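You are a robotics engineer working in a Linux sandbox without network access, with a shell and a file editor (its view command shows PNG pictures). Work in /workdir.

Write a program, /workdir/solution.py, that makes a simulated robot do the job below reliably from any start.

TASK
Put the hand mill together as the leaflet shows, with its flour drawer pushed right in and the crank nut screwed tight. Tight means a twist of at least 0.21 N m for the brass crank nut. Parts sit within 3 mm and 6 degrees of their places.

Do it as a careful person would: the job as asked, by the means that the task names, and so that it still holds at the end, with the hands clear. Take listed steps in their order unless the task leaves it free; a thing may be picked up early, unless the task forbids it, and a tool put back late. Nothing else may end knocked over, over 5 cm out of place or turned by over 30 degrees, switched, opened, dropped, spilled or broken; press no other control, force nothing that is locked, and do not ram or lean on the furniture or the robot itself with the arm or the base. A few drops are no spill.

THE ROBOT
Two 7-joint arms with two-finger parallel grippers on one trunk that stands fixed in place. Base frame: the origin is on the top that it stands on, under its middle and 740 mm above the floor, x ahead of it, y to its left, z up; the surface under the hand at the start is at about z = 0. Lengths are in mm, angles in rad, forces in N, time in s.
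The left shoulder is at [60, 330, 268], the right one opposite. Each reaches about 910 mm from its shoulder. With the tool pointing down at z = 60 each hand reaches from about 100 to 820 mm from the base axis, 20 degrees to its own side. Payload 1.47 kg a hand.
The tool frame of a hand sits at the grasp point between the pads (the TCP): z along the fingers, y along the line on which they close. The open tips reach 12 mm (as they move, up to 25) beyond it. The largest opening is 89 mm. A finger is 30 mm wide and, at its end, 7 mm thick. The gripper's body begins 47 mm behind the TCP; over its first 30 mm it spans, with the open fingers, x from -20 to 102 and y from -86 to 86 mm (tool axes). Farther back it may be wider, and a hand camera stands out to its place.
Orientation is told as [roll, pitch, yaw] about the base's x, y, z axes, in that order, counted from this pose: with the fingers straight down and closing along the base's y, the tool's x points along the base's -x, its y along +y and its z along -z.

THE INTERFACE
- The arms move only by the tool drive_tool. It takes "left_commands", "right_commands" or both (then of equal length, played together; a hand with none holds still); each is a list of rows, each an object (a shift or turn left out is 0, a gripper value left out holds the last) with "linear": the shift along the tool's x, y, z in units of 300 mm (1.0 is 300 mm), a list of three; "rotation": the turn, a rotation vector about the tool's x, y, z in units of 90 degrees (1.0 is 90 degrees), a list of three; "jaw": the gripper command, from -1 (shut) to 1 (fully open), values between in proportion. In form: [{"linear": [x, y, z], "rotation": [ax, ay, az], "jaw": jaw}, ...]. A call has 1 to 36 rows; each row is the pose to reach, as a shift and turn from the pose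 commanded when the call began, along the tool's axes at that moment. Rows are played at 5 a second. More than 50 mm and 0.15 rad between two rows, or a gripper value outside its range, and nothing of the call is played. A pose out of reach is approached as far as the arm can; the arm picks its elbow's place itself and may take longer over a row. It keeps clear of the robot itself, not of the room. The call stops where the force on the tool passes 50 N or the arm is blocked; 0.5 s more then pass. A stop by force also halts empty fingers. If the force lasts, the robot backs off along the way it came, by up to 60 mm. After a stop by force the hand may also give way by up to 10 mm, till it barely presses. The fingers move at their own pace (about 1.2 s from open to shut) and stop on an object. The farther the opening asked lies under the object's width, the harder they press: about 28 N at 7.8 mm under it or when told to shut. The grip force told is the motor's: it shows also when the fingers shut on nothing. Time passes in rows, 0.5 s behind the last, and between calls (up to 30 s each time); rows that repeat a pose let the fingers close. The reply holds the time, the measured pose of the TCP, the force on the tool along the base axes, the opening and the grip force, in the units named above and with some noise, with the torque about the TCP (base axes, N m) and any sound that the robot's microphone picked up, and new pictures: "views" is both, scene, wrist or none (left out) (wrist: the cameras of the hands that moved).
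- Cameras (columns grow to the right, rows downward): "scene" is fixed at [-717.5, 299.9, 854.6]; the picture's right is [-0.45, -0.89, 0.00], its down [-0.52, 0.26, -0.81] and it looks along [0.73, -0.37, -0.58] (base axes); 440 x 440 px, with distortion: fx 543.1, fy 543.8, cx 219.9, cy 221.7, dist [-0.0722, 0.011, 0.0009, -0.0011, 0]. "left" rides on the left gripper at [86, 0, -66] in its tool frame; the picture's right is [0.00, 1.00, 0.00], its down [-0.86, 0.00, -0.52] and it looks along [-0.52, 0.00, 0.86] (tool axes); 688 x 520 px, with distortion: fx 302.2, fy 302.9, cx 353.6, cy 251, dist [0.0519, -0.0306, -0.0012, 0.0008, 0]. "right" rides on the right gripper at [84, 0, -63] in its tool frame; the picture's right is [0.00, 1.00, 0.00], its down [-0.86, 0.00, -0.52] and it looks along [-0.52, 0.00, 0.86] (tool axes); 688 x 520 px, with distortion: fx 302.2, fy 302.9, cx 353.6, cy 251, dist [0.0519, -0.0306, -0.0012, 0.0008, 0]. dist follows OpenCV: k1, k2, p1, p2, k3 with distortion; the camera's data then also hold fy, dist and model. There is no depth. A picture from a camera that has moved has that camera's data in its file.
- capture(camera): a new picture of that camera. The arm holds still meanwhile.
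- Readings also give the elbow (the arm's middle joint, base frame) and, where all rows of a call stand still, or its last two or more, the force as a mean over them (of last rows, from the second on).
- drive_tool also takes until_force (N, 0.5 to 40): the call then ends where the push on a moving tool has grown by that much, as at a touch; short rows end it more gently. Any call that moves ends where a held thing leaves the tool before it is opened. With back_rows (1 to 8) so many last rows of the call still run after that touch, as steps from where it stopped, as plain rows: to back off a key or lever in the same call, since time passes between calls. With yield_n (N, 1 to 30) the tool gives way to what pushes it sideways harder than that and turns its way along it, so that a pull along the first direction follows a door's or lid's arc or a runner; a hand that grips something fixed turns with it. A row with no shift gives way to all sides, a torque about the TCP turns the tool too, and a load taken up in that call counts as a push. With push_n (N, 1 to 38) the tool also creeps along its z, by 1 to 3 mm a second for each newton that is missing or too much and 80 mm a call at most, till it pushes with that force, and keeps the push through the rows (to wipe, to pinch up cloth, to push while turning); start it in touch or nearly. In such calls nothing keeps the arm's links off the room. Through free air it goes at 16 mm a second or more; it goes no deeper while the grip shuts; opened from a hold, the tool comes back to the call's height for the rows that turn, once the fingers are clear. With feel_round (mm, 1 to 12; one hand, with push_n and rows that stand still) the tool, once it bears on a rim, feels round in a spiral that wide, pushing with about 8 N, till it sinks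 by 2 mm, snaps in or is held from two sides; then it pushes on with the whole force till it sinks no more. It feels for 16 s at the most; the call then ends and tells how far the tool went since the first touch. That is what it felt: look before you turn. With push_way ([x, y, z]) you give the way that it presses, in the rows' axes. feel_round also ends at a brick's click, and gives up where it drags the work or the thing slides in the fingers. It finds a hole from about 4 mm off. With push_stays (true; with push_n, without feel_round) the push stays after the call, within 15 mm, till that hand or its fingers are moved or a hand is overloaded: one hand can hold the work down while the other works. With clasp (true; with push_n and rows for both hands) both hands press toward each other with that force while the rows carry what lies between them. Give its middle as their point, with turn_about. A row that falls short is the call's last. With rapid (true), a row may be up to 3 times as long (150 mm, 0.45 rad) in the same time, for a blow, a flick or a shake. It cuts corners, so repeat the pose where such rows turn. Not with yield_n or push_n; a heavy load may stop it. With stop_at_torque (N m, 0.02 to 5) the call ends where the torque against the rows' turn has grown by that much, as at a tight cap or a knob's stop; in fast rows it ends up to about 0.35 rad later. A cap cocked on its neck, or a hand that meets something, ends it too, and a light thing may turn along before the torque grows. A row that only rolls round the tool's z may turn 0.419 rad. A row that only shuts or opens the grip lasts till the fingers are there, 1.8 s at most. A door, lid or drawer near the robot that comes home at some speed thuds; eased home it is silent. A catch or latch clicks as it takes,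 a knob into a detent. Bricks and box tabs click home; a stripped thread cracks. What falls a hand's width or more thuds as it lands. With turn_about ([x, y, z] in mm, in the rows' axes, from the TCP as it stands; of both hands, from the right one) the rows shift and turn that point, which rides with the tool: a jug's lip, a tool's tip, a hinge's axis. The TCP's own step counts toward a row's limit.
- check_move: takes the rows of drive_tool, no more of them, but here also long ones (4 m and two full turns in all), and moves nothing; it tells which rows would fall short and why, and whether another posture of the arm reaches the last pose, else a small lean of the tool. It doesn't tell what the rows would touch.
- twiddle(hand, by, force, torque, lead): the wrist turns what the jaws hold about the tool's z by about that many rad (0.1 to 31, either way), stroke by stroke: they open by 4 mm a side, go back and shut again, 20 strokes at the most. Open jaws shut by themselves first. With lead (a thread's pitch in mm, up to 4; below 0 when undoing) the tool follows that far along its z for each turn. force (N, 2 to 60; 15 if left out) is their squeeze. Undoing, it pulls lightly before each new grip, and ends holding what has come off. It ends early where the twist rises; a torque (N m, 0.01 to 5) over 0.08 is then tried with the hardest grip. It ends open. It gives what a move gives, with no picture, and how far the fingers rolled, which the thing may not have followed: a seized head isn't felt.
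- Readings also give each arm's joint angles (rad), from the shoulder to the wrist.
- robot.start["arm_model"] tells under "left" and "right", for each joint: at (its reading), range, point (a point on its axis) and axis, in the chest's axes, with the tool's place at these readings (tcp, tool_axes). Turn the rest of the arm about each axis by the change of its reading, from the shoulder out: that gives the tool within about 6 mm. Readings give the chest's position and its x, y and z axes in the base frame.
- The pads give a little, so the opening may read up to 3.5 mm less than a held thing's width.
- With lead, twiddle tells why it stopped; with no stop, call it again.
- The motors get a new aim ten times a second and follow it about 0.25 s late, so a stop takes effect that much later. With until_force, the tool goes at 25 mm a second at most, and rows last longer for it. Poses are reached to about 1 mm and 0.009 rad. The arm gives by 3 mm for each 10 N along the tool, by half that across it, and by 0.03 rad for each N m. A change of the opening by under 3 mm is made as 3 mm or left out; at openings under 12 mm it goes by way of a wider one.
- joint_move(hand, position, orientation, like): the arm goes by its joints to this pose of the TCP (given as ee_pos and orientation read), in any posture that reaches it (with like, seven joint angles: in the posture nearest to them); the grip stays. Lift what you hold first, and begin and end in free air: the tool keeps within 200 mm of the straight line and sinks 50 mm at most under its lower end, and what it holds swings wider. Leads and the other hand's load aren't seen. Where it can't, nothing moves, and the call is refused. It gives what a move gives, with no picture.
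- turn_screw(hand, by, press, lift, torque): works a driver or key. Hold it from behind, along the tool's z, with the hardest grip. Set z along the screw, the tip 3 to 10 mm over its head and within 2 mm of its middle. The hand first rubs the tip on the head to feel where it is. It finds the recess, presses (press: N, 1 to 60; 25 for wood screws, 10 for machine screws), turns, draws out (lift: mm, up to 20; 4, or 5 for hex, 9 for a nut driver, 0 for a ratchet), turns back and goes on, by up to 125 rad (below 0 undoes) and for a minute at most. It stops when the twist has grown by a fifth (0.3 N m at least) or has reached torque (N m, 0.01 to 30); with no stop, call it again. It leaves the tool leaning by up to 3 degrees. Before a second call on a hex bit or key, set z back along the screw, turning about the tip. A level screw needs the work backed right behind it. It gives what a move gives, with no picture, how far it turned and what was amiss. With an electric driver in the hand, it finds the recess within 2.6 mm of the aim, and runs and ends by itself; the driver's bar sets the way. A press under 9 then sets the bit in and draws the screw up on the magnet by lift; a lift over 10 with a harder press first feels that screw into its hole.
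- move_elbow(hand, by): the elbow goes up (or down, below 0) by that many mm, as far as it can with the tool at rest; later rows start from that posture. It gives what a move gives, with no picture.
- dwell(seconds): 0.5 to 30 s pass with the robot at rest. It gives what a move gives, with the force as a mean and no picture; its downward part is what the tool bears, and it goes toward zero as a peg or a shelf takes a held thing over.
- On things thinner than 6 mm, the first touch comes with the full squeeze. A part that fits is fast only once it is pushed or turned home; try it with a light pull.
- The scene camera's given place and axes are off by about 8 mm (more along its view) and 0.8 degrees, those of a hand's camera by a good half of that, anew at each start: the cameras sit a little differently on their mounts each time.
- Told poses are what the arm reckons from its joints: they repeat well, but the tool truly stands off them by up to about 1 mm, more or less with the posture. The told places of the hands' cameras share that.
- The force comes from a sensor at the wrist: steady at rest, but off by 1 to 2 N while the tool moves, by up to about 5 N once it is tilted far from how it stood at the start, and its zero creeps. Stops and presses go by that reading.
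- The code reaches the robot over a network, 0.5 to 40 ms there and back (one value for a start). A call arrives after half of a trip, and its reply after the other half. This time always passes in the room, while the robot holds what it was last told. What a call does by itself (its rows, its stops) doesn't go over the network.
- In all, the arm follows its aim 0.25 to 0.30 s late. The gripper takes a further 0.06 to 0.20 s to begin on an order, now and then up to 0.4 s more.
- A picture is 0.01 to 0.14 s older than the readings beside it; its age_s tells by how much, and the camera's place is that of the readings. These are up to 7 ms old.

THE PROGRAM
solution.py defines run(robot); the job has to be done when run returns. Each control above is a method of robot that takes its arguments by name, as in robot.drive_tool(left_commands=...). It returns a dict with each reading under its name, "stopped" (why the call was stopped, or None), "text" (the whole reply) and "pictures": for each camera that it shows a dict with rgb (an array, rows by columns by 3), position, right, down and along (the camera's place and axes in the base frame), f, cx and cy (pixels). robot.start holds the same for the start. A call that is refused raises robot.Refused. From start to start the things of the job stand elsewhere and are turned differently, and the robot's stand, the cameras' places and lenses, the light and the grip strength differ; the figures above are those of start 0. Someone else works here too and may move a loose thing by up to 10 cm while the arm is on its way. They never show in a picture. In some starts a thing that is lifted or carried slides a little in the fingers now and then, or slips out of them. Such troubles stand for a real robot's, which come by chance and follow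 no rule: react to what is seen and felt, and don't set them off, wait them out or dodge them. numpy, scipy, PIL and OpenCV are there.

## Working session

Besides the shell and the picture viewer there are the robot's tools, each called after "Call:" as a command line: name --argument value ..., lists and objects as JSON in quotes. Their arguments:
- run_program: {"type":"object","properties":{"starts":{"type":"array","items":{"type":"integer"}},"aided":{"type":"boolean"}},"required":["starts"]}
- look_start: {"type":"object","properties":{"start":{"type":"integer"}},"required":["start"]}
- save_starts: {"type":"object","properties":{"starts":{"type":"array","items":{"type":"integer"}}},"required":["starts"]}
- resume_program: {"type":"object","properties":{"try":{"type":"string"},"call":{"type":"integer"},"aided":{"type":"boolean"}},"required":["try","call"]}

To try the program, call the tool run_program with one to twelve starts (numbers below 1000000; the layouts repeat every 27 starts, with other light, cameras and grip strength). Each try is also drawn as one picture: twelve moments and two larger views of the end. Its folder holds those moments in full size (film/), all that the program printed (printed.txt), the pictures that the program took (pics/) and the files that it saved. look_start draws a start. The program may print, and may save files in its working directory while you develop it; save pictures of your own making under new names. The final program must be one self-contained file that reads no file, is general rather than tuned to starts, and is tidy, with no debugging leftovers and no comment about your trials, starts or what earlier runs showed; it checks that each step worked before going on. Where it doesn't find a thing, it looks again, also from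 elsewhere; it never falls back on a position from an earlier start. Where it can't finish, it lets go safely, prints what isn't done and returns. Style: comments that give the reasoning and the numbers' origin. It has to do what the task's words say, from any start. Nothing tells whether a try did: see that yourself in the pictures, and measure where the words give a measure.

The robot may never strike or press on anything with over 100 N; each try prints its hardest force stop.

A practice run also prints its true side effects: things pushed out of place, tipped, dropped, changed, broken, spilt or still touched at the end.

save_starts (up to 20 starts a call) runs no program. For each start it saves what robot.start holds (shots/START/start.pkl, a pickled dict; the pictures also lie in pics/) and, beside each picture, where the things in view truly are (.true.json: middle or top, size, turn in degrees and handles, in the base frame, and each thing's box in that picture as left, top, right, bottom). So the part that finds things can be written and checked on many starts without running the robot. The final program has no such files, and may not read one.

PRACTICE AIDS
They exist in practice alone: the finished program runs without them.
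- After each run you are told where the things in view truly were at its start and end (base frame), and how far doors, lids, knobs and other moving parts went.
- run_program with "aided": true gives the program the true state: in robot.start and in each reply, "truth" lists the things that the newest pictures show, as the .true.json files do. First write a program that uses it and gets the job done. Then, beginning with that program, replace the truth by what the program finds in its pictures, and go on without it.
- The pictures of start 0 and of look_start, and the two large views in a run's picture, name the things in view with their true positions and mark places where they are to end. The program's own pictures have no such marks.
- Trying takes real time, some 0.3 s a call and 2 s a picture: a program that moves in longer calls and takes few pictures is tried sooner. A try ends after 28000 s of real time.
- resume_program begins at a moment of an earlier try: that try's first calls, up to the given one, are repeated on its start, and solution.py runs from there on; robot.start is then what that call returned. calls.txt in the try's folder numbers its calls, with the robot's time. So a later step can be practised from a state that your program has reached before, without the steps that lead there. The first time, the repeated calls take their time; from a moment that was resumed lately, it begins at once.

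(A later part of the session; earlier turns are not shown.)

```bash
cd /workdir/dev; wc -l src/*.py; cat build.sh; cat src/00_head.py src/10_kin.py
```

```text
   168 src/00_head.py
   135 src/10_kin.py
   132 src/20_parts.py
    97 src/22_mill.py
   127 src/30_view.py
   133 src/32_fit.py
    98 src/34_find.py
   134 src/36_hunt.py
   372 src/40_move.py
   307 src/50_room.py
   147 src/55_plan.py
   664 src/60_job.py
  2514 total
#!/bin/bash
# build.sh [hook files...]
cd /workdir; cat dev/src/*.py > solution.py
for h in "$@"; do cat dev/hook_$h.py >> solution.py; done
python3 -m py_compile solution.py && wc -l solution.py
"""Puts the hand mill together as its leaflet shows.

Lengths are in mm, angles in rad, forces in N; a pose is a 4 x 4 matrix in the base frame.
"""
import copy
from collections import namedtuple
from itertools import islice, product

import cv2
import numpy as np
from scipy.linalg import block_diag
from scipy.sparse.csgraph import dijkstra
from scipy.spatial import ConvexHull
from scipy.spatial.distance import cdist
from scipy.spatial.transform import Rotation


class Trouble(Exception):
    """A step did not work out; the text says what was seen or felt."""

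    def __init__(self, text, lost=None):
        """lost: a thing that may not be where it was taken to be."""
        super().__init__(text)
        self.lost = lost


# ---------------------------------------------------------------------------------------------
# Poses and solids
# ---------------------------------------------------------------------------------------------

def axis_turn(angle, i, j):
    """Rotation matrices that turn axis i toward axis j."""
    angle = np.asarray(angle, float)
    turn = np.zeros(angle.shape + (3, 3))
    turn[..., 3 - i - j, 3 - i - j] = 1
    turn[..., i, i] = turn[..., j, j] = np.cos(angle)
    turn[..., j, i] = np.sin(angle)
    turn[..., i, j] = -np.sin(angle)
    return turn


def rot_z(angle):
    return axis_turn(angle, 0, 1)


def rot_y(angle):
    return axis_turn(angle, 2, 0)


def first(option):
    return option[0]


def wrap(angle, period=2 * np.pi):
    return (angle + period / 2) % period - period / 2


def pose_of(place=(0, 0, 0), turn=np.eye(3)):
    pose = np.eye(4)
    pose[:3, :3], pose[:3, 3] = turn, place
    return pose


def upright(x=0.0, y=0.0, z=0.0, yaw=0.0):
    return pose_of((x, y, z), rot_z(yaw))


def raised(pose, by):
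    return upright(z=by) @ pose


def inverse(pose):
    return pose_of(-pose[:3, :3].T @ pose[:3, 3], pose[:3, :3].T)


def carried(pose, points):
    """Points in a pose's axes, told in the axes outside; with many poses, once for each."""
    if pose.ndim > 2:
        return points @ pose[:, :3, :3].transpose(0, 2, 1) + pose[:, None, :3, 3]
    return points @ pose[:3, :3].T + pose[:3, 3]


def small_move(six):
    """The pose made of a shift and a rotation vector."""
    return pose_of(six[:3], Rotation.from_rotvec(six[3:]).as_matrix())


def six_of(pose):
    return np.r_[pose[:3, 3], Rotation.from_matrix(pose[:3, :3]).as_rotvec()]


def yaw_of(pose):
    return np.arctan2(pose[1, 0] - pose[0, 1], pose[0, 0] + pose[1, 1])


def tilt_of(pose):
    return np.arccos(min(1.0, abs(pose[2, 2])))


def apart(a, b):
    return np.linalg.norm(a[:3, 3] - b[:3, 3])


def is_near(a, b, distance, angle):
    return apart(a, b) < distance and np.linalg.norm(six_of(inverse(a) @ b)[3:]) < angle


# The tool's axes at orientation [0, 0, 0]: fingers down, closing along y.
DOWN = pose_of(turn=np.diag([-1.0, 1.0, -1.0]))


def block(x0, x1, y0, y1, z0, z1):
    """A solid is its pose and (half length, half width, half height, radius of its corners)."""
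    return (upright((x0 + x1) / 2, (y0 + y1) / 2, (z0 + z1) / 2),
            np.array([(x1 - x0) / 2, (y1 - y0) / 2, (z1 - z0) / 2, 0.0]))


def drum(radius, z0, z1, x=0.0, y=0.0):
    return upright(x, y, (z0 + z1) / 2), np.array([0.0, 0.0, (z1 - z0) / 2, radius])


def placed(pose, solids):
    return [(pose @ own, size) for own, size in solids]


class Solids:
    """Solids stacked in arrays, for testing many points or rays at once."""

    def __init__(self, solids):
        poses = np.array([pose for pose, _ in solids])
        self.size = np.array([size for _, size in solids], np.float32)
        self.axes = poses[:, :3, :3].transpose(1, 2, 0).reshape(3, -1).astype(np.float32)
        self.offset = np.einsum("mi,mij->jm", poses[:, :3, 3], poses[:, :3, :3]).astype(np.float32)

    def local(self, points):
        """x, y and z of each point in each solid's own axes."""
        flat = points.reshape(-1, 3).astype(np.float32) @ self.axes
        return np.moveaxis(flat.reshape(points.shape[:-1] + self.offset.shape) - self.offset, -2, 0)

    def outside_outline(self, x, y):
        u, v = np.abs(x) - self.size[:, 0], np.abs(y) - self.size[:, 1]
        return self.box_distance(u, v) - self.size[:, 3]

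    @staticmethod
    def box_distance(u, v):
        a, b = np.maximum(u, 0), np.maximum(v, 0)
        return np.sqrt(a * a + b * b) + np.minimum(np.maximum(u, v), 0)

    def distance(self, points):
        x, y, z = self.local(points)
        return self.box_distance(self.outside_outline(x, y), np.abs(z) - self.size[:, 2])

    def hide(self, points, eye):
        """Which points lie behind a solid. The first 3 mm of a ray are left out, so that a
        solid does not hide its own edges; the rest has to miss each outline by 0.3 mm."""
        way = eye - points
        way /= np.linalg.norm(way, axis=1, keepdims=True)
        start = self.local(points + 3 * way)
        step = self.local(eye)[:, None] - start
        with np.errstate(divide="ignore", invalid="ignore"):
            ends = (np.array([-1, 1])[:, None, None] * self.size[:, 2] - start[2]) / step[2]
            nearest = -(start[:2] * step[:2]).sum(0) / (step[:2] ** 2).sum(0)
        enter, leave = np.maximum(ends.min(0), 0), np.minimum(ends.max(0), 1)
        # Only the stretch of the ray near the solid needs testing.
        span = (self.size[:, :2].sum(1) + 1) / np.maximum(np.hypot(step[0], step[1]), 1)
        along = np.clip(nearest + np.linspace(-1, 1, 21)[:, None, None] * span, enter, leave)
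        gap = self.outside_outline(start[0] + along * step[0], start[1] + along * step[1]).min(0)
        return ((enter < leave) & (gap < 0.3)).any(1)


# ---------------------------------------------------------------------------------------------
# The arms' build
# ---------------------------------------------------------------------------------------------
# From robot.start["arm_model"] with all joints turned to zero: the arm then points straight up,
# its joints turn about z, y, z, y, z, y, z, and the left arm is the right one's mirror image.
# Joint angles in this file count the right arm's way for both.
UPPER_ARM = np.array([52.5, 0.0, 293.0])
FOREARM = np.array([-77.5, 0.0, 342.5])
WRIST_TO_TCP = np.array([-76.0, 0.0, 246.8])
FLANGE_TO_TOOL = np.diag([-1.0, -1.0, 1.0])
STRETCHED = np.arctan2(52.5, 293.0) + np.arctan2(77.5, 342.5)  # the elbow's angle at full reach


def beads(link, start, end, radius, count):
    """A row of spheres (link, x, y, z, radius) in a link's axes."""
    return [(link, *centre, radius) for centre in np.linspace(start, end, count)]


# The links as spheres, fitted to their outlines in pictures. The housings of elbow and wrist
# are covered on both sides.
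LINKS = np.array(
    beads(0, (0, 0, -235), (0, 0, -85), 52, 5) + beads(0, (0, -10, -45), (0, -15, 0), 53, 2)
    + beads(1, (0, 72, 0), (0, 72, 135), 52, 4) + beads(1, (0, 10, 140), (0, 0, 190), 50, 2)
    + beads(2, (-52, 0, -60), (-45, -55, -45), 50, 2) + beads(2, (0, -60, 0), (0, 0, 0), 50, 2)
    + beads(3, (0, 60, 0), (-77, 60, 100), 48, 3) + beads(3, (-77, 10, 120), (-77, 0, 175), 46, 2)
    + beads(4, (0, 0, -125), (0, 0, -70), 43, 2) + beads(4, (0, -35, -10), (0, 35, -10), 45, 2)
    + beads(5, (-35, 0, 0), (-76, 0, -5), 47, 2) + beads(5, (-76, 0, 40), (-76, 0, 80), 43, 2))

# The mast between the arms, triangulated from pictures: foot, bracket, leaning pole and head.
MAST = [drum(52, 0, 60), block(-105, 68, -32, 32, 60, 122), block(-200, -80, -65, 65, 770, 890),
        (pose_of((-88, 0, 430), rot_y(-0.253)), drum(26, -345, 345)[1])]


def finger_reach(opening):
    """How far the tips stand beyond the TCP: they swing on 55 mm links, 12 when open, 25 at most."""
    return np.sqrt(55.0 ** 2 - (opening / 2 - 8.9) ** 2) - 30.0


def hand_spheres(opening):
    """Fingers, knuckles, body, plug, cable box and camera as (x, y, z, radius) in tool axes."""
    tip, pad = finger_reach(opening), opening / 2
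    half = [(x, pad + 3.5, tip - 4, 4) for x in (-11, -4, 4, 11)]
    half += [(x, pad + 6.5, tip - back, 7) for x in (-9, 0, 9) for back in (14, 27, 40)]
    half += [(0, pad + 14, tip - 58, 15), (0, pad + 30, tip - 77, 15), (0, pad / 2 + 40, -80, 14)]
    half += [(0, 12, -70, 23), (0, 34, -70, 23), (0, 24, -100, 30), (0, 18, -135, 35),
             (0, 42, -165, 14)]
    middle = [(87, 0, -71, 21), (92, 0, -88, 21), (68, 0, -103, 11), (48, 0, -119, 11),
              (-38, 0, -98, 22), (-38, 0, -114, 22)]
    return np.array(half + [(x, -y, z, r) for x, y, z, r in half] + middle, float)


class Build:
    """One arm's kinematics."""

    def __init__(self, name, start):
        model = start["arm_model"][name]
        self.name = name
        self.shoulder = np.add(start["chest position"], model["point"][0])
        self.mirror = np.sign(model["axis"][0][2])
        self.signs = np.array([self.mirror, 1] * 3 + [self.mirror])
        self.low, self.high = np.sort(np.array(model["range"]) * self.signs[:, None], axis=1).T

    def frames(self, q):
        """Origins and axes of the seven links, the last one being the tool's."""
        axes, turn = [], np.eye(3)
        for joint in range(7):
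            turn = turn @ (rot_y if joint % 2 else rot_z)(q[..., joint])
            axes.append(turn)
        axes[6] = axes[6] @ FLANGE_TO_TOOL
        shoulder = self.shoulder + 0 * q[..., :3]
        elbow = shoulder + axes[2] @ UPPER_ARM
        wrist = elbow + axes[3] @ FOREARM
        tcp = wrist + axes[5] @ WRIST_TO_TCP
        return (np.stack([shoulder, shoulder, elbow, elbow, wrist, wrist, tcp], -2),
                np.stack(axes, -3))

    def tool_at(self, q):
        origins, axes = self.frames(q)
        return pose_of(origins[6], axes[6])

    def spheres(self, q, hand):
        """Centres and radii of the links' spheres, followed by those of the hand."""
        origins, axes = self.frames(q)
        link = np.r_[LINKS[:, 0].astype(int), np.full(len(hand), 6)]
        own = np.r_[LINKS[:, 1:4] * [1, self.mirror, 1], hand[:, :3]]
        centres = origins[..., link, :] + np.einsum("...nij,nj->...ni", axes[..., link, :, :], own)
        return centres, np.r_[LINKS[:, 4], hand[:, 3]]

    def postures(self, tool):
        """All postures that reach a pose, for a fine row of angles of the last joint.

        That angle fixes the wrist; its distance from the shoulder fixes the elbow's angle; the
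        forearm has to stand square to the sixth axis (two ways); the shoulder follows (two ways).
        """
        q7 = np.linspace(self.low[6], self.high[6], 161)
        link6 = tool[:3, :3] @ FLANGE_TO_TOOL @ rot_z(-q7)
        x6, z6 = link6[..., 0], link6[..., 2]
        span = tool[:3, 3] - link6 @ WRIST_TO_TCP - self.shoulder
        upper, fore = np.linalg.norm(UPPER_ARM), np.linalg.norm(FOREARM)
        bend = ((span ** 2).sum(1) - upper ** 2 - fore ** 2) / (2 * upper * fore)
        q4 = STRETCHED + np.arccos(np.clip(bend, -1, 1))
        span4 = rot_y(-q4) @ UPPER_ARM + FOREARM
        a, b = (span * z6).sum(1), -(span * x6).sum(1)
        lean = span4[:, 2] / np.hypot(a, b)
        found = []
        for side in (1, -1):
            q6 = wrap(np.arctan2(b, a) + side * np.arccos(np.clip(lean, -1, 1)))
            cos6, sin6 = np.cos(q6)[:, None], np.sin(q6)[:, None]
            z4, x5 = z6 * cos6 - x6 * sin6, z6 * sin6 + x6 * cos6
            x4 = (span - span4[:, 2:] * z4) / span4[:, :1]
            y4 = np.cross(z4, x4)
            q5 = np.arctan2((x5 * y4).sum(1), (x5 * x4).sum(1))
            link3 = np.stack([x4, y4, z4], -1) @ rot_y(-q4)
            for flip in (1, -1):
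                q = np.stack([np.arctan2(flip * link3[:, 1, 2], flip * link3[:, 0, 2]),
                              flip * np.arccos(np.clip(link3[:, 2, 2], -1, 1)),
                              np.arctan2(flip * link3[:, 2, 1], -flip * link3[:, 2, 0]),
                              q4, q5, q6, q7], -1)
                found.append(q[(np.abs(bend) < 1) & (np.abs(lean) < 1)])
        q = np.concatenate(found)
        return q[(self.room_to_limits(q).min(1) > 0.08) & (q[:, 3] > STRETCHED + 0.12)]

    def room_to_limits(self, q):
        return np.minimum(q - self.low, self.high - q)

    def strain(self, q):
        """How awkward postures are: joints near their ends, the elbow swung out of the upright
        plane, the wrist bent backward, or the arm near a posture where it loses a direction."""
        ends = (np.maximum(0.45 - self.room_to_limits(q), 0) ** 2).sum(-1)
        swung = 0.25 * q[..., 2] ** 2 + 0.15 * np.minimum(np.abs(q[..., 4]), 2) ** 2
        singular = (np.maximum(0.4 - np.abs(q[..., 5]), 0) ** 2
                    + np.maximum(STRETCHED + 0.5 - q[..., 3], 0) ** 2)
        return 20 * ends + swung + 15 * singular + 2.0 * (q[..., 5] < 0) + 0.02 * q[..., 6] ** 2
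```

```bash
cd /workdir/dev; cat src/20_parts.py src/22_mill.py
```

```text
# ---------------------------------------------------------------------------------------------
# Describing things
# ---------------------------------------------------------------------------------------------
# An edge is a row of marks: place (3), the way out of the material (3), the way along (3),
# side and step. side: some edges show well only where the wall at them faces away from the camera
# (FAR) or toward it (NEAR). step: 1 where the picture gets brighter going out, -1 darker, 0 either.
ANY, FAR, NEAR = 0, -1, 1
TABLE, OAK, SAND, WALNUT, STONE, IRON, BRASS, BLUE, PAPER, STEEL, HOLE = range(11)


def circle(radius, z, side=ANY, step=0, x=0.0, y=0.0):
    """A negative radius is a hole's."""
    angles = np.linspace(0, 2 * np.pi, 4 * int(3 + abs(radius) / 3), endpoint=False)
    out = rot_z(angles)[..., 0]
    return np.c_[out * abs(radius) + (x, y, z), out * np.sign(radius), rot_z(angles)[..., 1],
                 np.tile([side, step], (len(out), 1))]


def line(start, end, out, side=ANY, step=0):
    length = np.linalg.norm(np.subtract(end, start))
    count = 4 + int(length / 6)
    # The ends are left out: corners are rounded.
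    places = np.linspace(start, end, 2 * count + 3)[2:-2:2]
    return np.c_[places, np.tile([*out, *np.subtract(end, start) / length, side, step], (count, 1))]


def rectangle(x0, x1, y0, y1, z, side=ANY, step=0, hole=False, sides=range(4)):
    """sides: 0 lies at y0, 1 at x1, 2 at y1, 3 at x0."""
    corners = np.array([(x0, y0, z), (x1, y0, z), (x1, y1, z), (x0, y1, z), (x0, y0, z)], float)
    outs = np.array([(0, -1, 0), (1, 0, 0), (0, 1, 0), (-1, 0, 0)]) * (-1 if hole else 1)
    return np.concatenate([line(corners[k], corners[k + 1], outs[k], side, step) for k in sides])


def square(width, z, side=ANY, step=0):
    """A negative width is a hole's."""
    half = abs(width) / 2
    return rectangle(-half, half, -half, half, z, side, step, hole=width < 0)


def outline_of_wall(eye, r0, z0, r1, z1, x=0.0):
    """The two lines at which a cylinder's or cone's wall turns away from an eye."""
    grazing = (r0 + (r1 - r0) * (eye[2] - z0) / (z1 - z0)) / np.hypot(eye[0] - x, eye[1])
    if abs(grazing) > 0.7:
        return []
    outs = rot_z(np.arctan2(eye[1], eye[0] - x) + np.arccos(grazing) * np.array([1, -1]))[..., 0]
    return [line(r0 * out + (x, 0, z0), r1 * out + (x, 0, z1), out) for out in outs]


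class Thing:
    """Something on the table: its shape, and where it is known to be."""

    def __init__(self, name, pieces, edges, symmetry=1, margin=2.0):
        """pieces: (material, solid); a HOLE is cut out of the pieces before it. edges: those that
        show from above. symmetry: how many turns about z look alike; 0 for a round thing."""
        self.name, self.pieces = name, pieces
        self.edges = np.concatenate(edges)
        self.symmetry, self.margin = symmetry, margin
        self.height = max(pose[2, 3] + size[2] for pose, size in self.solids)
        self.middle = np.mean([bound(outline_points(self.solids), axis=0) for bound in (np.min, np.max)], axis=0)
        self.radius = np.linalg.norm(outline_points(self.solids) - self.middle, axis=1).max()
        self.pose = None  # in the base frame, while it stands
        self.in_hand = None  # in the tool's axes, while it is held
        self.fallen = False  # it may then lie any way up

    @property
    def solids(self):
        return [solid for material, solid in self.pieces if material != HOLE]

    @property
    def held(self):
        return self.in_hand is not None

    @property
    def on_table(self):
        """Whether it stands there upright."""
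        return self.pose[2, 3] < 4 and self.pose[2, 2] > np.cos(0.08)

    def settle(self):
        """On the table, its height and tilt are known better than pictures tell them."""
        self.pose, self.fallen = upright(*self.pose[:2, 3], 0, yaw_of(self.pose)), False

    def edges_from(self, eye):
        """The marks to look for from a place, which is given in the thing's axes."""
        if not self.fallen:
            return self.edges
        under, walls, *sides = UNDERSIDES[self.name]
        under = np.concatenate(under)
        return np.concatenate([self.edges[self.edges[:, 2] < eye[2]], under[under[:, 2] > eye[2]], *sides]
                              + [edge for wall in walls for edge in outline_of_wall(eye, *wall)])

    def move(self, by):
        """by: a pose in the thing's own axes."""
        if self.held:
            self.in_hand = self.in_hand @ by
        else:
            self.pose = self.pose @ by

    def take_in(self, part):
        """Makes a part, where it stands, a piece of this thing."""
        own = inverse(self.pose) @ part.pose
        edges = part.edges.copy()
        edges[:, :9] = (edges[:, :9].reshape(-1, 3) @ own[:3, :3].T).reshape(-1, 9)
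        edges[:, :3] += own[:3, 3]
        self.edges = np.r_[self.edges, edges]
        self.pieces = self.pieces + [(material, *placed(own, [solid])) for material, solid in part.pieces]

    def grains(self, spacing):
        """Points that fill the thing, and the material at each."""
        corners = outline_points(self.solids)
        axes = [np.linspace(low + 0.6, high - 0.6, 2 + int((high - low - 1.2) / spacing))
                for low, high in zip(corners.min(0), corners.max(0))]
        points = np.stack(np.meshgrid(*axes), -1).reshape(-1, 3)
        materials = np.full(len(points), HOLE)
        for material, solid in self.pieces:
            materials[Solids([solid]).distance(points)[:, 0] <= 0] = material
        return points[materials != HOLE], materials[materials != HOLE]


def open_fingers():
    """The outline that the open fingers show to their hand's camera, in tool axes."""
    edges = []
    for side in (1, -1):
        pad, back = 44.75 * side, 51.6 * side
        edges += [line((-13, pad, 11.65), (13, pad, 11.65), (0, -side, 0), step=1),
                  line((-15.2, pad, 10), (-15.2, pad, -26), (0, -side, 0), step=1),
                  line((14.5, 47 * side, 11.5), (14.5, back, 11.5), (0, 0, 1), step=1),
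                  line((15.35, back, 10), (15.35, back, -3), (0, side, 0), step=1)]
    fingers = Thing("fingers", [(IRON, drum(1, 0, 1))], edges)
    fingers.in_hand = np.eye(4)
    return fingers


# The leaflet is an A3 sheet that leans at 60.6 degrees; this is the middle of its lower edge.
SHEET = pose_of((0, -96.5, 0), axis_turn(np.radians(60.6), 1, 2))


IN_HOLDER = upright(z=8)  # the shaft's pose in its holder


def mill_things():
    """The mill's parts and what else stands on the table, as measured in close-up pictures.

    Each has its origin at its foot, on the mill's axis; the drawer's lies at the foot of its
    front's inner face. The base's and the drawer's fronts look along -y, the crank's knob along x.
    """
    return {thing.name: thing for thing in [
        Thing("base",
              [(IRON, block(-75, 75, -115, 75, 0, 14)), (OAK, block(-65, 65, -70, 65, 14, 62)),
               (IRON, drum(49, 62, 70)), (HOLE, drum(42.4, 62, 71)),
               (STEEL, block(-10, 10, -10, 10, 62, 84)), (STEEL, drum(5, 84, 98))],
              [rectangle(-74.6, 74.6, -114.6, 74.6, 13.2, FAR, 1),
               rectangle(-64.8, 64.8, -69.8, 64.8, 61, ANY, -1),
               circle(48.8, 69.4, FAR, 1), circle(48.9, 62.2, NEAR, 1), circle(-42.4, 67.4, FAR, 1)],
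              margin=1.5),
        Thing("drawer",
              [(OAK, block(-28, 28, 0, 70, 0, 30)), (HOLE, block(-24, 24, 4, 66, 4, 31)),
               (WALNUT, block(-31, 31, -8, 0, 0, 39)), (WALNUT, block(-9.5, 9.5, -30, -8, 10, 29))],
              [rectangle(-27.9, 27.9, 0, 69.9, 30.2, FAR, -1, sides=(1, 2, 3)),
               rectangle(-27.5, 27.5, 0, 69.5, 0, NEAR, sides=(1, 2, 3)),
               rectangle(-24.2, 24.2, 3.9, 66, 30.5, FAR, -1, hole=True),
               rectangle(-30.7, 30.7, -7.8, -0.1, 38.6, FAR),
               line((-31, -7.5, 0), (31, -7.5, 0), (0, -1, 0), NEAR)]
              + [line((31 * side, -7, 0), (31 * side, -7, 39), (side, 0, 0), FAR) for side in (1, -1)]),
        Thing("bed stone", [(STONE, drum(29, 0, 24)), (HOLE, block(-10, 10, -10, 10, -1, 25))],
              [circle(28.9, 23.3), circle(28.9, 0, NEAR), square(-19.9, 23.8, ANY, -1)], symmetry=4),
        Thing("runner stone", [(SAND, drum(29, 0, 24)), (STEEL, drum(12.3, 24, 40)), (HOLE, drum(7, -1, 41))],
              [circle(29, 22.9, ANY, -1), circle(28.9, 0, NEAR), circle(12.1, 39.5, ANY, -1),
               square(-14, 39.5, FAR, -1)]
              + [circle(-3.4, 23.3, ANY, -1, x, y) for x, y in ((16, 0), (0, 16), (-16, 0), (0, -16))], symmetry=4),
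        Thing("casing", [(OAK, drum(42, 0, 66)), (HOLE, drum(33, -1, 67))],
              [circle(42, 65.5, ANY, -1), circle(-32.9, 63.9, FAR, -1), circle(41.7, 0, NEAR)], symmetry=0),
        Thing("cover",
              [(WALNUT, drum(31, 0, 7)), (WALNUT, drum(42, 7, 15)), (WALNUT, drum(27, 15, 27)),
               (HOLE, drum(19.6, -1, 28))],
              [circle(41.9, 14.3, FAR), circle(41.8, 6.9, NEAR), circle(26.7, 26.1, NEAR, -1),
               circle(-19.6, 25.3, ANY, -1)], symmetry=0),
        Thing("hopper",
              [(BLUE, drum(18, 0, 14)), (BLUE, drum(24, 14, 24)), (BLUE, drum(30, 24, 31)), (BLUE, drum(37, 31, 38)),
               (BLUE, drum(43.5, 38, 60)), (HOLE, drum(40, 42, 61)),
               (BRASS, drum(11.2, 42, 60)), (HOLE, drum(7.3, -1, 61))],
              [circle(43.6, 59.7, FAR), circle(43.7, 42.5, NEAR), circle(-40.5, 59.6, ANY, -1),
               circle(11.4, 59.5, ANY, -1), circle(-9.2, 59.9, FAR, -1), circle(-7.3, 57.7, NEAR, -1)], symmetry=0),
        Thing("holder", [(WALNUT, block(-40, 40, -40, 40, 0, 8)), (WALNUT, drum(15, 8, 40)), (HOLE, drum(8, 8, 41))],
              [square(79.7, 7.1, FAR), square(80, 0.4, NEAR)], symmetry=4),
        Thing("shaft", [(STEEL, block(-5, 5, -5, 5, 0, 18)), (STEEL, drum(7.2, 18, 119)),
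                        (STEEL, block(-5, 5, -5, 5, 119, 129.5)), (STEEL, drum(3.2, 129.5, 144))],
              [circle(3, 143.4)], symmetry=4),
        Thing("crank",
              [(IRON, block(-55, 76, -8, 8, 0, 5)), (IRON, drum(12.5, 0, 12)), (IRON, drum(17.5, 0, 15, x=-55)),
               (WALNUT, drum(11, 5, 42, x=70)), (WALNUT, drum(8, 42, 46, x=70))],
              [circle(12.5, 11.1, FAR), circle(12.2, 0.2, NEAR, 1), square(-10.6, 11.8),
               circle(17.8, 13.1, FAR, 1, x=-55), circle(16, 0.2, NEAR, 1, x=-55),
               circle(11, 39.4, x=70),
               rectangle(13, 58, -8, 8, 4.8, FAR, 1, sides=(0, 2)),
               rectangle(13, 58, -8, 8, 0.5, NEAR, 1, sides=(0, 2)),
               rectangle(-36, -13, -8, 8, 4.8, FAR, 1, sides=(0, 2))]),
        Thing("nut", [(BRASS, drum(8.5, 0, 5)), (BRASS, drum(14.7, 5, 17)), (HOLE, drum(4, -1, 18))],
              [circle(14.8, 16.8, ANY, -1), circle(14.6, 4.7, NEAR), circle(-4, 16.4, ANY, -1)], symmetry=0),
        Thing("leaflet",
              [(PAPER, *placed(SHEET, [block(-210, 210, 0, 305, -7, 3)])),
               (PAPER, block(-210, 210, -96, 97, 0, 2)), (PAPER, block(-135, 135, 35, 90, 0, 220))],
              [rectangle(-210, 210, -96, 97, 2, ANY, -1, sides=(0, 1, 3)),
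               line((-210, -96, 2), (-210, 53, 265), (-1, 0, 0), ANY, -1),
               line((210, -96, 2), (210, 53, 265), (1, 0, 0), ANY, -1)], margin=4),
    ]}


# For parts that have fallen: the edges that show from below, and the round walls whose outlines
# show from the side, as (radius, height) of either end and the place of their axis.
UNDERSIDES = {
    "drawer": ([rectangle(-28, 28, 0, 70, 0, sides=(1, 2, 3)), rectangle(-30.6, 30.6, -7.6, 0, 0, sides=(0, 1, 3)),
                rectangle(-27.7, 27.7, 0, 69.7, 30.5, NEAR, sides=(1, 2, 3)), rectangle(-30.7, 30.7, -7.8, 0, 39, NEAR)], []),
    "bed stone": ([circle(29, 0), square(-23.5, 0), square(-20, 2), circle(29, 24, NEAR)], [(29, 0, 29, 24)]),
    "runner stone": ([circle(29, 0), circle(-5.4, 0.9), circle(29, 24, NEAR), circle(12.3, 40, NEAR)],
                     [(29, 0, 29, 24), (12.3, 24, 12.3, 40)]),
    "casing": ([circle(41.8, 0.4), circle(-33, 2, FAR), circle(41.5, 66, NEAR)], [(42, 0, 42, 66)]),
    "cover": ([circle(31.3, 0), circle(-19.6, 0), circle(41.7, 7, FAR), circle(41.7, 15, NEAR), circle(27, 27, NEAR)], []),
    "hopper": ([circle(18, 0), circle(-15.5, 0), circle(24.6, 14), circle(43.6, 42.5, FAR), circle(43.6, 60, NEAR)],
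               [(18, 0, 18, 14), (22.3, 20, 43.6, 41.5), (43.6, 42.5, 43.6, 60)]),
    "shaft": ([square(10, 0.3, FAR), circle(2.8, 143.5, NEAR)], [(7, 18, 7, 119), (2.9, 131, 2.9, 143)],
              circle(6.8, 18), circle(6.8, 119), square(9.8, 129.4),
              *[line((x, y, z0), (x, y, z1), (x / 7, y / 7, 0)) for x, y in product((-5, 5), repeat=2) for z0, z1 in ((0, 18), (119, 129.5))]),
    "crank": ([circle(12.5, 0, FAR), circle(12.8, 11.5, NEAR), square(-10.4, 0), circle(17.2, 0, FAR, x=-55),
               circle(17.2, 15, NEAR, x=-55), rectangle(13, 76, -8, 8, 0, FAR, sides=(0, 1, 2)),
               rectangle(13, 58, -8, 8, 5, NEAR, sides=(0, 2)), rectangle(-36, -13, -8, 8, 0, FAR, sides=(0, 2)),
               circle(9, 45, NEAR, x=70)], [(10.5, 12, 11, 39, 70)]),
    "nut": ([circle(8.8, 0), circle(-4.5, 0.5), circle(14.7, 5), circle(14.7, 17, NEAR)], [(14.7, 5, 14.7, 17)])}
```

```bash
cd /workdir/dev; cat src/30_view.py src/32_fit.py src/34_find.py
```

```text
# ---------------------------------------------------------------------------------------------
# Pictures
# ---------------------------------------------------------------------------------------------
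# A colour is told against the table's in the same picture, which takes out light and colour cast,
# as logarithms: brightness, red over green, blue over green. For each material, as measured in
# pictures: its colour in full light, that in shade, and how far its hue may stray from between them.
COLOURS = {TABLE: ((0.35, 0.08, 0.02), (-0.7, -0.03, -0.03), 0.07),
           OAK: ((0.55, 0.48, -0.24), (-0.7, 0.66, -0.5), 0.07),
           SAND: ((0.5, 0.44, -0.15), (-0.5, 0.5, -0.22), 0.06),
           WALNUT: ((0.0, 0.6, -0.14), (-1.1, 0.88, -0.52), 0.08),
           STONE: ((0.3, 0.41, 0.0), (-0.3, 0.4, -0.02), 0.06),
           IRON: ((-0.4, 0.39, 0.03), (-1.4, 0.36, 0.0), 0.08),
           BRASS: ((0.55, 0.44, -0.45), (-0.1, 0.6, -0.87), 0.13),
           BLUE: ((-0.4, 0.15, 0.38), (-1.0, -0.3, 0.58), 0.2),
           PAPER: ((0.8, 0.4, 0.02), (0.1, 0.42, -0.02), 0.07),
           STEEL: ((0.7, 0.4, 0.01), (-0.3, 0.3, 0.0), 0.07)}


def told_pose(picture):
    axes = np.array([picture["right"], picture["down"], picture["along"]]).T
    return pose_of(picture["position"], Rotation.from_matrix(axes).as_matrix())


class View:
    """One picture, with its camera and with the robot's own parts that stand in it."""

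    def __init__(self, picture, tool, mount, robot_spheres):
        """mount: the camera's error (shift, rotation vector), shared by all its pictures."""
        self.smooth = cv2.GaussianBlur(np.asarray(picture["rgb"], np.float32), (0, 0), 0.7)
        self.tool = tool
        self.told = told_pose(picture)
        self.mount = mount
        self.focal = np.array([picture["f"], picture.get("fy", picture["f"])])
        self.middle = np.array([picture["cx"], picture["cy"]])
        self.distortion = picture.get("dist", np.zeros(5))
        self.robot_spheres = robot_spheres
        self.draw_robot()
        red, green, blue = cv2.split(self.smooth)
        # The table is the only large thing in the room that is blue-green.
        self.table = ((green > 1.15 * red + 3) & (blue > red + 2) & (green > 0.9 * blue)
                      & (green > 25))
        self.likenesses = {}

    def likeness(self, material):
        """For each pixel, from 0 to 255, how much it looks like a material."""
        if material not in self.likenesses:
            table = np.median(self.smooth[self.table], axis=0) if self.table.any() else 100
            red, green, blue = cv2.split(np.log((self.smooth + 8) / np.float32(table + 8)))
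            lit, shaded, stray = COLOURS[material]
            scale = np.float32([3.5, 1, 1]) * np.float32(stray)
            colour = (cv2.merge([(red + green + blue) / 3, red - green, blue - green]) - np.float32(lit)) / scale
            way = np.float32(np.subtract(shaded, lit)) / scale
            off = colour - (colour @ way / (way @ way)).clip(0, 1)[..., None] * way
            self.likenesses[material] = np.uint8(255 / (1 + (off ** 2).sum(-1) ** 2))
        return self.likenesses[material]

    @property
    def pose(self):
        return self.told @ small_move(self.mount)

    def pixels_of(self, local):
        """Pixels of points in the camera's axes; far off the picture for those out of sight."""
        depth = np.maximum(local[..., 2], 1e-3)
        x, y = local[..., 0] / depth, local[..., 1] / depth
        r2 = x * x + y * y
        k1, k2, p1, p2, k3 = self.distortion
        gain = 1 + r2 * (k1 + r2 * (k2 + r2 * k3))
        bent = np.stack([x * gain + 2 * p1 * x * y + p2 * (r2 + 2 * x * x),
                         y * gain + p1 * (r2 + 2 * y * y) + 2 * p2 * x * y], -1)
        # Beyond the picture's corners (r2 = 2.1) the lens's polynomial folds back.
        return np.where(r2[..., None] < 2.3, bent * self.focal + self.middle, -1000.0)

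    def project(self, points):
        return self.pixels_of(carried(inverse(self.pose), points))

    @staticmethod
    def sample(image, pixels, border=cv2.BORDER_CONSTANT):
        grid = pixels.reshape(len(pixels), -1, 2).astype(np.float32)
        values = cv2.remap(image, grid, None, cv2.INTER_LINEAR, borderMode=border)
        return values.reshape(pixels.shape[:-1] + image.shape[2:])

    def draw_robot(self):
        """For each pixel, how far the robot's own parts let the camera see."""
        self.sight = np.full(self.smooth.shape[:2], 1e4, np.float32)
        centres, radii = self.robot_spheres
        local = carried(inverse(self.pose), centres)
        distance = np.linalg.norm(local, axis=1)
        angles = np.linspace(0, 2 * np.pi, 14, endpoint=False)[:, None]
        for k in np.argsort(-distance):
            radius = radii[k] + 2.5
            if local[k, 2] > 10 and distance[k] > radius + 25:
                u = np.cross(local[k], [0.01, 1, 0])
                v = np.cross(local[k], u)
                rim = np.cos(angles) * u / np.linalg.norm(u) + np.sin(angles) * v / np.linalg.norm(v)
                rim = local[k] + rim * radius / np.sqrt(1 - (radius / distance[k]) ** 2)
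                pixels = rim[:, :2] / np.maximum(rim[:, 2:], 5) * self.focal + self.middle
                cv2.fillConvexPoly(self.sight, cv2.convexHull(pixels.round().astype(np.int32)),
                                   float(distance[k] - radius))
        cv2.rectangle(self.sight, (0, 0), (self.smooth.shape[1] - 1, self.smooth.shape[0] - 1), 0, 7)

    def shows(self, points, pixels):
        """Which points lie in the picture and not behind the robot."""
        nearest = self.sample(self.sight, np.round(pixels))
        return nearest > np.linalg.norm(points - self.pose[:3, 3], axis=-1)


def grid_points(xs, ys, z):
    return np.stack(np.broadcast_arrays(xs[:, None], ys, float(z)), -1)


def seen_table(views):
    """Points (x, y) at which the pictures show bare table."""
    xs, ys = np.arange(-300, 1300, 6.0), np.arange(-1200, 1200, 6.0)
    points = grid_points(xs, ys, 0)
    table = np.zeros(points.shape[:2], np.uint8)
    for view in views:
        # At a flat angle a small error of the camera moves a point far.
        eye = view.pose[:3, 3]
        steep = np.linalg.norm(points - eye, axis=-1) < 2.2 * eye[2]
        table |= steep & (view.sample(np.float32(view.table), view.project(points)) > 0.9)
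    table = cv2.morphologyEx(table, cv2.MORPH_OPEN, np.ones((7, 7), np.uint8))
    # Gaps that things and arms leave are bridged; stray green in the room is left out.
    _, patches = cv2.connectedComponents(cv2.dilate(table, np.ones((13, 13), np.uint8)))
    main = np.bincount(patches[table > 0], minlength=1).argmax()
    return points[(table > 0) & (patches == main), :2]


# ---------------------------------------------------------------------------------------------
# Measuring: fitting the things' edges to pictures
# ---------------------------------------------------------------------------------------------

def play_of(deviations, about=np.eye(4)):
    """How far a fit may move a thing: the inverse covariance of small moves in the thing's axes.

    deviations: of the shift and the rotation vector, counted at the pose about.
    """
    turn = about[:3, :3].T
    change = np.kron(np.eye(2), turn)
    change[:3, 3:] = turn @ np.cross(about[:3, 3], np.eye(3))
    return change.T @ np.diag(np.array(deviations, float) ** -2) @ change


STANDING = [50, 50, 0.8, 0.002, 0.002, 0.05]  # in z, the told poses are true to about 1 mm
RIGID = play_of([0.2, 0.2, 0.2, 0.002, 0.002, 0.002])
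NO_TURN = np.diag([0, 0, 0, 0, 0, 1e8])  # a round thing's turn cannot be seen
MOUNT = play_of([5, 5, 10, 0.01, 0.01, 0.01])  # the task's figures for the hands' cameras


class Sighting:
    """One thing in one picture: which of its edges should show, and where they do."""

    def __init__(self, view, thing, others=()):
        """others: further solids that may stand in the line of sight."""
        self.view, self.thing = view, thing
        pose, eye = self.pose, view.pose[:3, 3]
        edges = thing.edges_from(carried(inverse(pose), eye))
        points = carried(pose, edges[:, :3])
        to_eye = (eye - points) / np.linalg.norm(eye - points, axis=1, keepdims=True)
        facing = (edges[:, 3:6] @ pose[:3, :3].T * to_eye).sum(1)
        side = edges[:, 9]
        use = (side == ANY) | (side * facing > 0.03)
        use &= view.shows(points, view.project(points))
        if use.any():
            use[use] = ~Solids(placed(pose, thing.solids) + list(others)).hide(points[use], eye)
        self.edges = edges[use]

    @property
    def pose(self):
        return self.view.tool @ self.thing.in_hand if self.thing.held else self.thing.pose

    def expected(self, pose):
        """The marks' pixels, and unit vectors across the edges there, for one pose or many."""
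        places, out, along = np.split(self.edges[:, :9], 3, axis=1)
        pixels, ahead, outside = (self.view.project(carried(pose, points))
                                  for points in (places, places + 0.2 * along, places + 0.2 * out))
        across = (ahead - pixels)[..., ::-1] * [1, -1]
        across *= np.sign((across * (outside - pixels)).sum(-1, keepdims=True))
        return pixels, across / np.maximum(np.linalg.norm(across, axis=-1, keepdims=True), 1e-9)

    def contrast(self, pixels, across, offsets):
        """The change of colour per pixel across the edges, at offsets from the marks."""
        across = across[..., None, :]
        places = pixels[..., None, :] + offsets[:, None] * across
        slope = self.view.sample(self.view.smooth, places + 0.5 * across, cv2.BORDER_REPLICATE)
        slope -= self.view.sample(self.view.smooth, places - 0.5 * across, cv2.BORDER_REPLICATE)
        right_way = self.edges[:, 10, None] * slope.sum(-1) >= 0
        return np.sqrt((slope ** 2).mean(-1)) * right_way

    def strength(self, poses):
        """For each pose, how many marks the picture would clearly show."""
        contrast = self.contrast(*self.expected(poses), np.array([-1.0, 0.0, 1.0]))
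        return np.tanh(contrast.max(-1) / 14).sum(-1)

    def find(self, reach):
        """Looks for each mark up to reach pixels to either side of where it should be."""
        pixels, self.across = self.expected(self.pose)
        offsets = np.arange(-reach - 0.5, reach + 0.6, 0.5)
        contrast = self.contrast(pixels, self.across, offsets)
        left, middle, right = contrast[:, :-2], contrast[:, 1:-1], contrast[:, 2:]
        peaks = middle * ((middle > left) & (middle >= right))
        best = np.arange(len(peaks)), (peaks * np.exp(-(offsets[1:-1] / reach) ** 2)).argmax(1)
        between_samples = 0.25 * (left - right)[best] / np.minimum((left + right - 2 * middle)[best], -1e-6)
        self.found = pixels + (offsets[1:-1][best[1]] + between_samples.clip(-0.25, 0.25))[:, None] * self.across
        # The grain alone makes slopes of about 1.5 levels a pixel.
        self.weight = np.clip((peaks[best] - 2) / 6, 0, 1)

    def misses(self):
        """In pixels, and their slopes for small moves of the thing and of the camera."""
        to_camera = inverse(self.view.pose) @ self.pose
        own = self.edges[:, :3]
        local = carried(to_camera, own)
        pixels = self.view.pixels_of(local + np.r_[np.zeros((1, 3)), 0.01 * np.eye(3)][:, None])
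        misses = ((pixels - self.found) * self.across).sum(-1)
        slope = (misses[1:] - misses[0]).T / 0.01
        own_slope = slope @ to_camera[:3, :3]
        return misses[0], np.c_[own_slope, np.cross(own, own_slope), -slope, -np.cross(local, slope)]

    def agreeing(self):
        """How many marks lie where the pose puts them."""
        return ((np.abs(self.misses()[0]) < 1) & (self.weight > 0.1)).sum()


def fit(sightings, play, reaches=(5, 3, 2), calibrate=False):
    """Moves the things (and, to calibrate, the cameras) till their edges match the pictures, and
    tells the share of the marks that then agree.

    play: for each thing, how far it may move. Gauss-Newton steps, in which marks that lie far off
    count less and less as the reach of the search shrinks.
    """
    sightings = [sighting for sighting in sightings if len(sighting.edges)]
    if not sightings:
        return 0.0
    things = list(dict.fromkeys(sighting.thing for sighting in sightings))
    mounts = {id(sighting.view.mount): sighting.view.mount for sighting in sightings}
    columns_of = dict(zip(things + list(mounts), np.arange(6 * len(things) + 6 * len(mounts)).reshape(-1, 6)))
    stiffness = block_diag(*[play[thing] + NO_TURN * (thing.symmetry == 0) for thing in things],
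                           *[MOUNT if calibrate else 1e8 * RIGID] * len(mounts))
    moved = np.r_[np.zeros(6 * len(things)), np.concatenate(list(mounts.values())) * calibrate]
    for reach in reaches:
        for sighting in sightings:
            sighting.find(reach)
        for scale in (reach / 2, reach / 3, reach / 4):
            normal, pull = stiffness.copy(), stiffness @ moved
            for sighting in sightings:
                misses, slopes = sighting.misses()
                # Neighbouring marks share their errors, so one counts as if it were 1 px off.
                weight = sighting.weight / (1 + (misses / scale) ** 2) ** 2
                columns = np.r_[columns_of[sighting.thing], columns_of[id(sighting.view.mount)]]
                normal[np.ix_(columns, columns)] += slopes.T * weight @ slopes
                pull[columns] += slopes.T * weight @ misses
            step = -np.linalg.solve(normal, pull)
            moved += step
            for key, mount in mounts.items():
                mount += step[columns_of[key]] * calibrate
            for thing in things:
                thing.move(small_move(step[columns_of[thing]]))
    return (sum(sighting.agreeing() for sighting in sightings)
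            / sum(len(sighting.edges) for sighting in sightings))


# ---------------------------------------------------------------------------------------------
# Finding: where the pictures show a thing's colours
# ---------------------------------------------------------------------------------------------

def spread_out(items, count):
    return items[np.random.default_rng(0).permutation(len(items))[:count]]


class Chart:
    """A piece of the table, in layers: how well the pictures agree on a material at each place."""

    def __init__(self, views, low, high, cell):
        self.views, self.cell = views, cell
        self.xs, self.ys = (np.arange(a, b, cell) for a, b in zip(low, high))
        self.traces, self.layers = {}, {}

    def trace(self, z):
        """For each picture: the cells of a layer that it shows, their pixels and their weight.
        Near, steep views count most."""
        if z not in self.traces:
            points, self.traces[z] = grid_points(self.xs, self.ys, z), []
            for view in self.views:
                pixels, to_eye = view.project(points), view.pose[:3, 3] - points
                weight = view.shows(points, pixels) * (400 * to_eye[..., 2] / (to_eye ** 2).sum(-1)).clip(0, 2) ** 2
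                cells = np.flatnonzero(weight > 0.01)
                columns, rows = np.int32(pixels.reshape(-1, 2)[cells].round().T)
                self.traces[z].append((np.int32(cells), rows * view.sight.shape[1] + columns,
                                       np.float16(weight.flat[cells])))
        return self.traces[z]

    def layer(self, material, z):
        z = 1.5 * self.cell * round(z / (1.5 * self.cell))
        if (material, z) not in self.layers:
            total, weights = np.zeros((2, len(self.xs) * len(self.ys)), np.float32)
            for view, (cells, pixels, weight) in zip(self.views, self.trace(z)):
                shown = view.likeness(material).ravel()[pixels] / np.float32(255)
                if material == TABLE:
                    # A place through which one picture sees the table is empty; the others may be blocked.
                    total[cells] = np.maximum(total[cells], shown * (weight > 0.03))
                else:
                    total[cells] += shown * weight
                    weights[cells] += weight
            self.layers[material, z] = (total if material == TABLE else total / (0.05 + weights)).reshape(len(self.xs), -1)
        return self.layers[material, z]

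    @staticmethod
    def mean_at(layers, cells):
        """For each place, the mean of the layers at so many cells from it."""
        total = np.zeros_like(layers[0])
        rows, columns = total.shape
        for layer, (i, j) in zip(layers, cells):
            total[max(-i, 0):max(rows - i, 0), max(-j, 0):max(columns - j, 0)] += \
                layer[max(i, 0):max(rows + i, 0), max(j, 0):max(columns + j, 0)]
        return total / len(layers)

    def match(self, points, materials):
        """For each place, from 0 to 1: are the grains' top faces there, with bare table round them?"""
        order = np.argsort(-points[:, 2])
        cells, top = np.unique(np.round(points[order, :2] / self.cell).astype(int), axis=0, return_index=True)
        heights, materials = points[order[top], 2], materials[order[top]]
        score = weights = 0
        for material in np.unique(materials):
            # A small piece of another material tells which way a thing is turned, so it counts extra.
            own = np.flatnonzero(materials == material)
            some, weight = spread_out(own, 60), len(own) ** 0.7
            score += weight * self.mean_at([self.layer(material, z) for z in heights[some]], cells[some])
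            weights += weight
        corner = cells.min(0) - 5
        free = np.ones(cells.max(0) - corner + 6, np.uint8)
        free[tuple((cells - corner).T)] = 0
        filled = cv2.fillConvexPoly(np.ones_like(free), cv2.convexHull((cells - corner)[:, ::-1]), 0)
        gap = cv2.distanceTransform(free, cv2.DIST_L2, 3)
        halo = spread_out(np.argwhere((gap > 1.5) & (gap < 3.5) & (filled > 0)) + corner, 50)
        bare = self.mean_at([self.layer(TABLE, 0)] * len(halo), halo)
        some = spread_out(points, 80)
        empty = self.mean_at([self.layer(TABLE, z) for z in some[:, 2]], np.round(some[:, :2] / self.cell).astype(int))
        return (0.1 + score / weights) * (0.2 + bare) * (1 - empty) ** 3

    def guesses(self, thing, yaws, allowed, count):
        """(score, pose) for where the thing may stand on the table, turned by one of the yaws.
        allowed: a test of places for its middle."""
        points, materials = thing.grains(0.6 * self.cell)
        middle = (points.min(0) + points.max(0)) / 2
        frames = [upright(yaw=yaw) @ upright(*-middle[:2]) for yaw in yaws]
        scores = np.array([self.match(carried(frame, points), materials) for frame in frames])
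        places = grid_points(self.xs, self.ys, 0)
        scores *= allowed(places)
        found = []
        for _ in range(count):
            turn, i, j = np.unravel_index(scores.argmax(), scores.shape)
            found.append((scores[turn, i, j], pose_of(places[i, j]) @ frames[turn]))
            # The next guess has to lie elsewhere, or be turned another way.
            alike = np.abs(wrap(yaws - yaws[turn])) < 0.6
            near = np.linalg.norm(places - places[i, j], axis=-1) < 6 * self.cell
            scores[alike[:, None, None] & near] = 0
        return found
```

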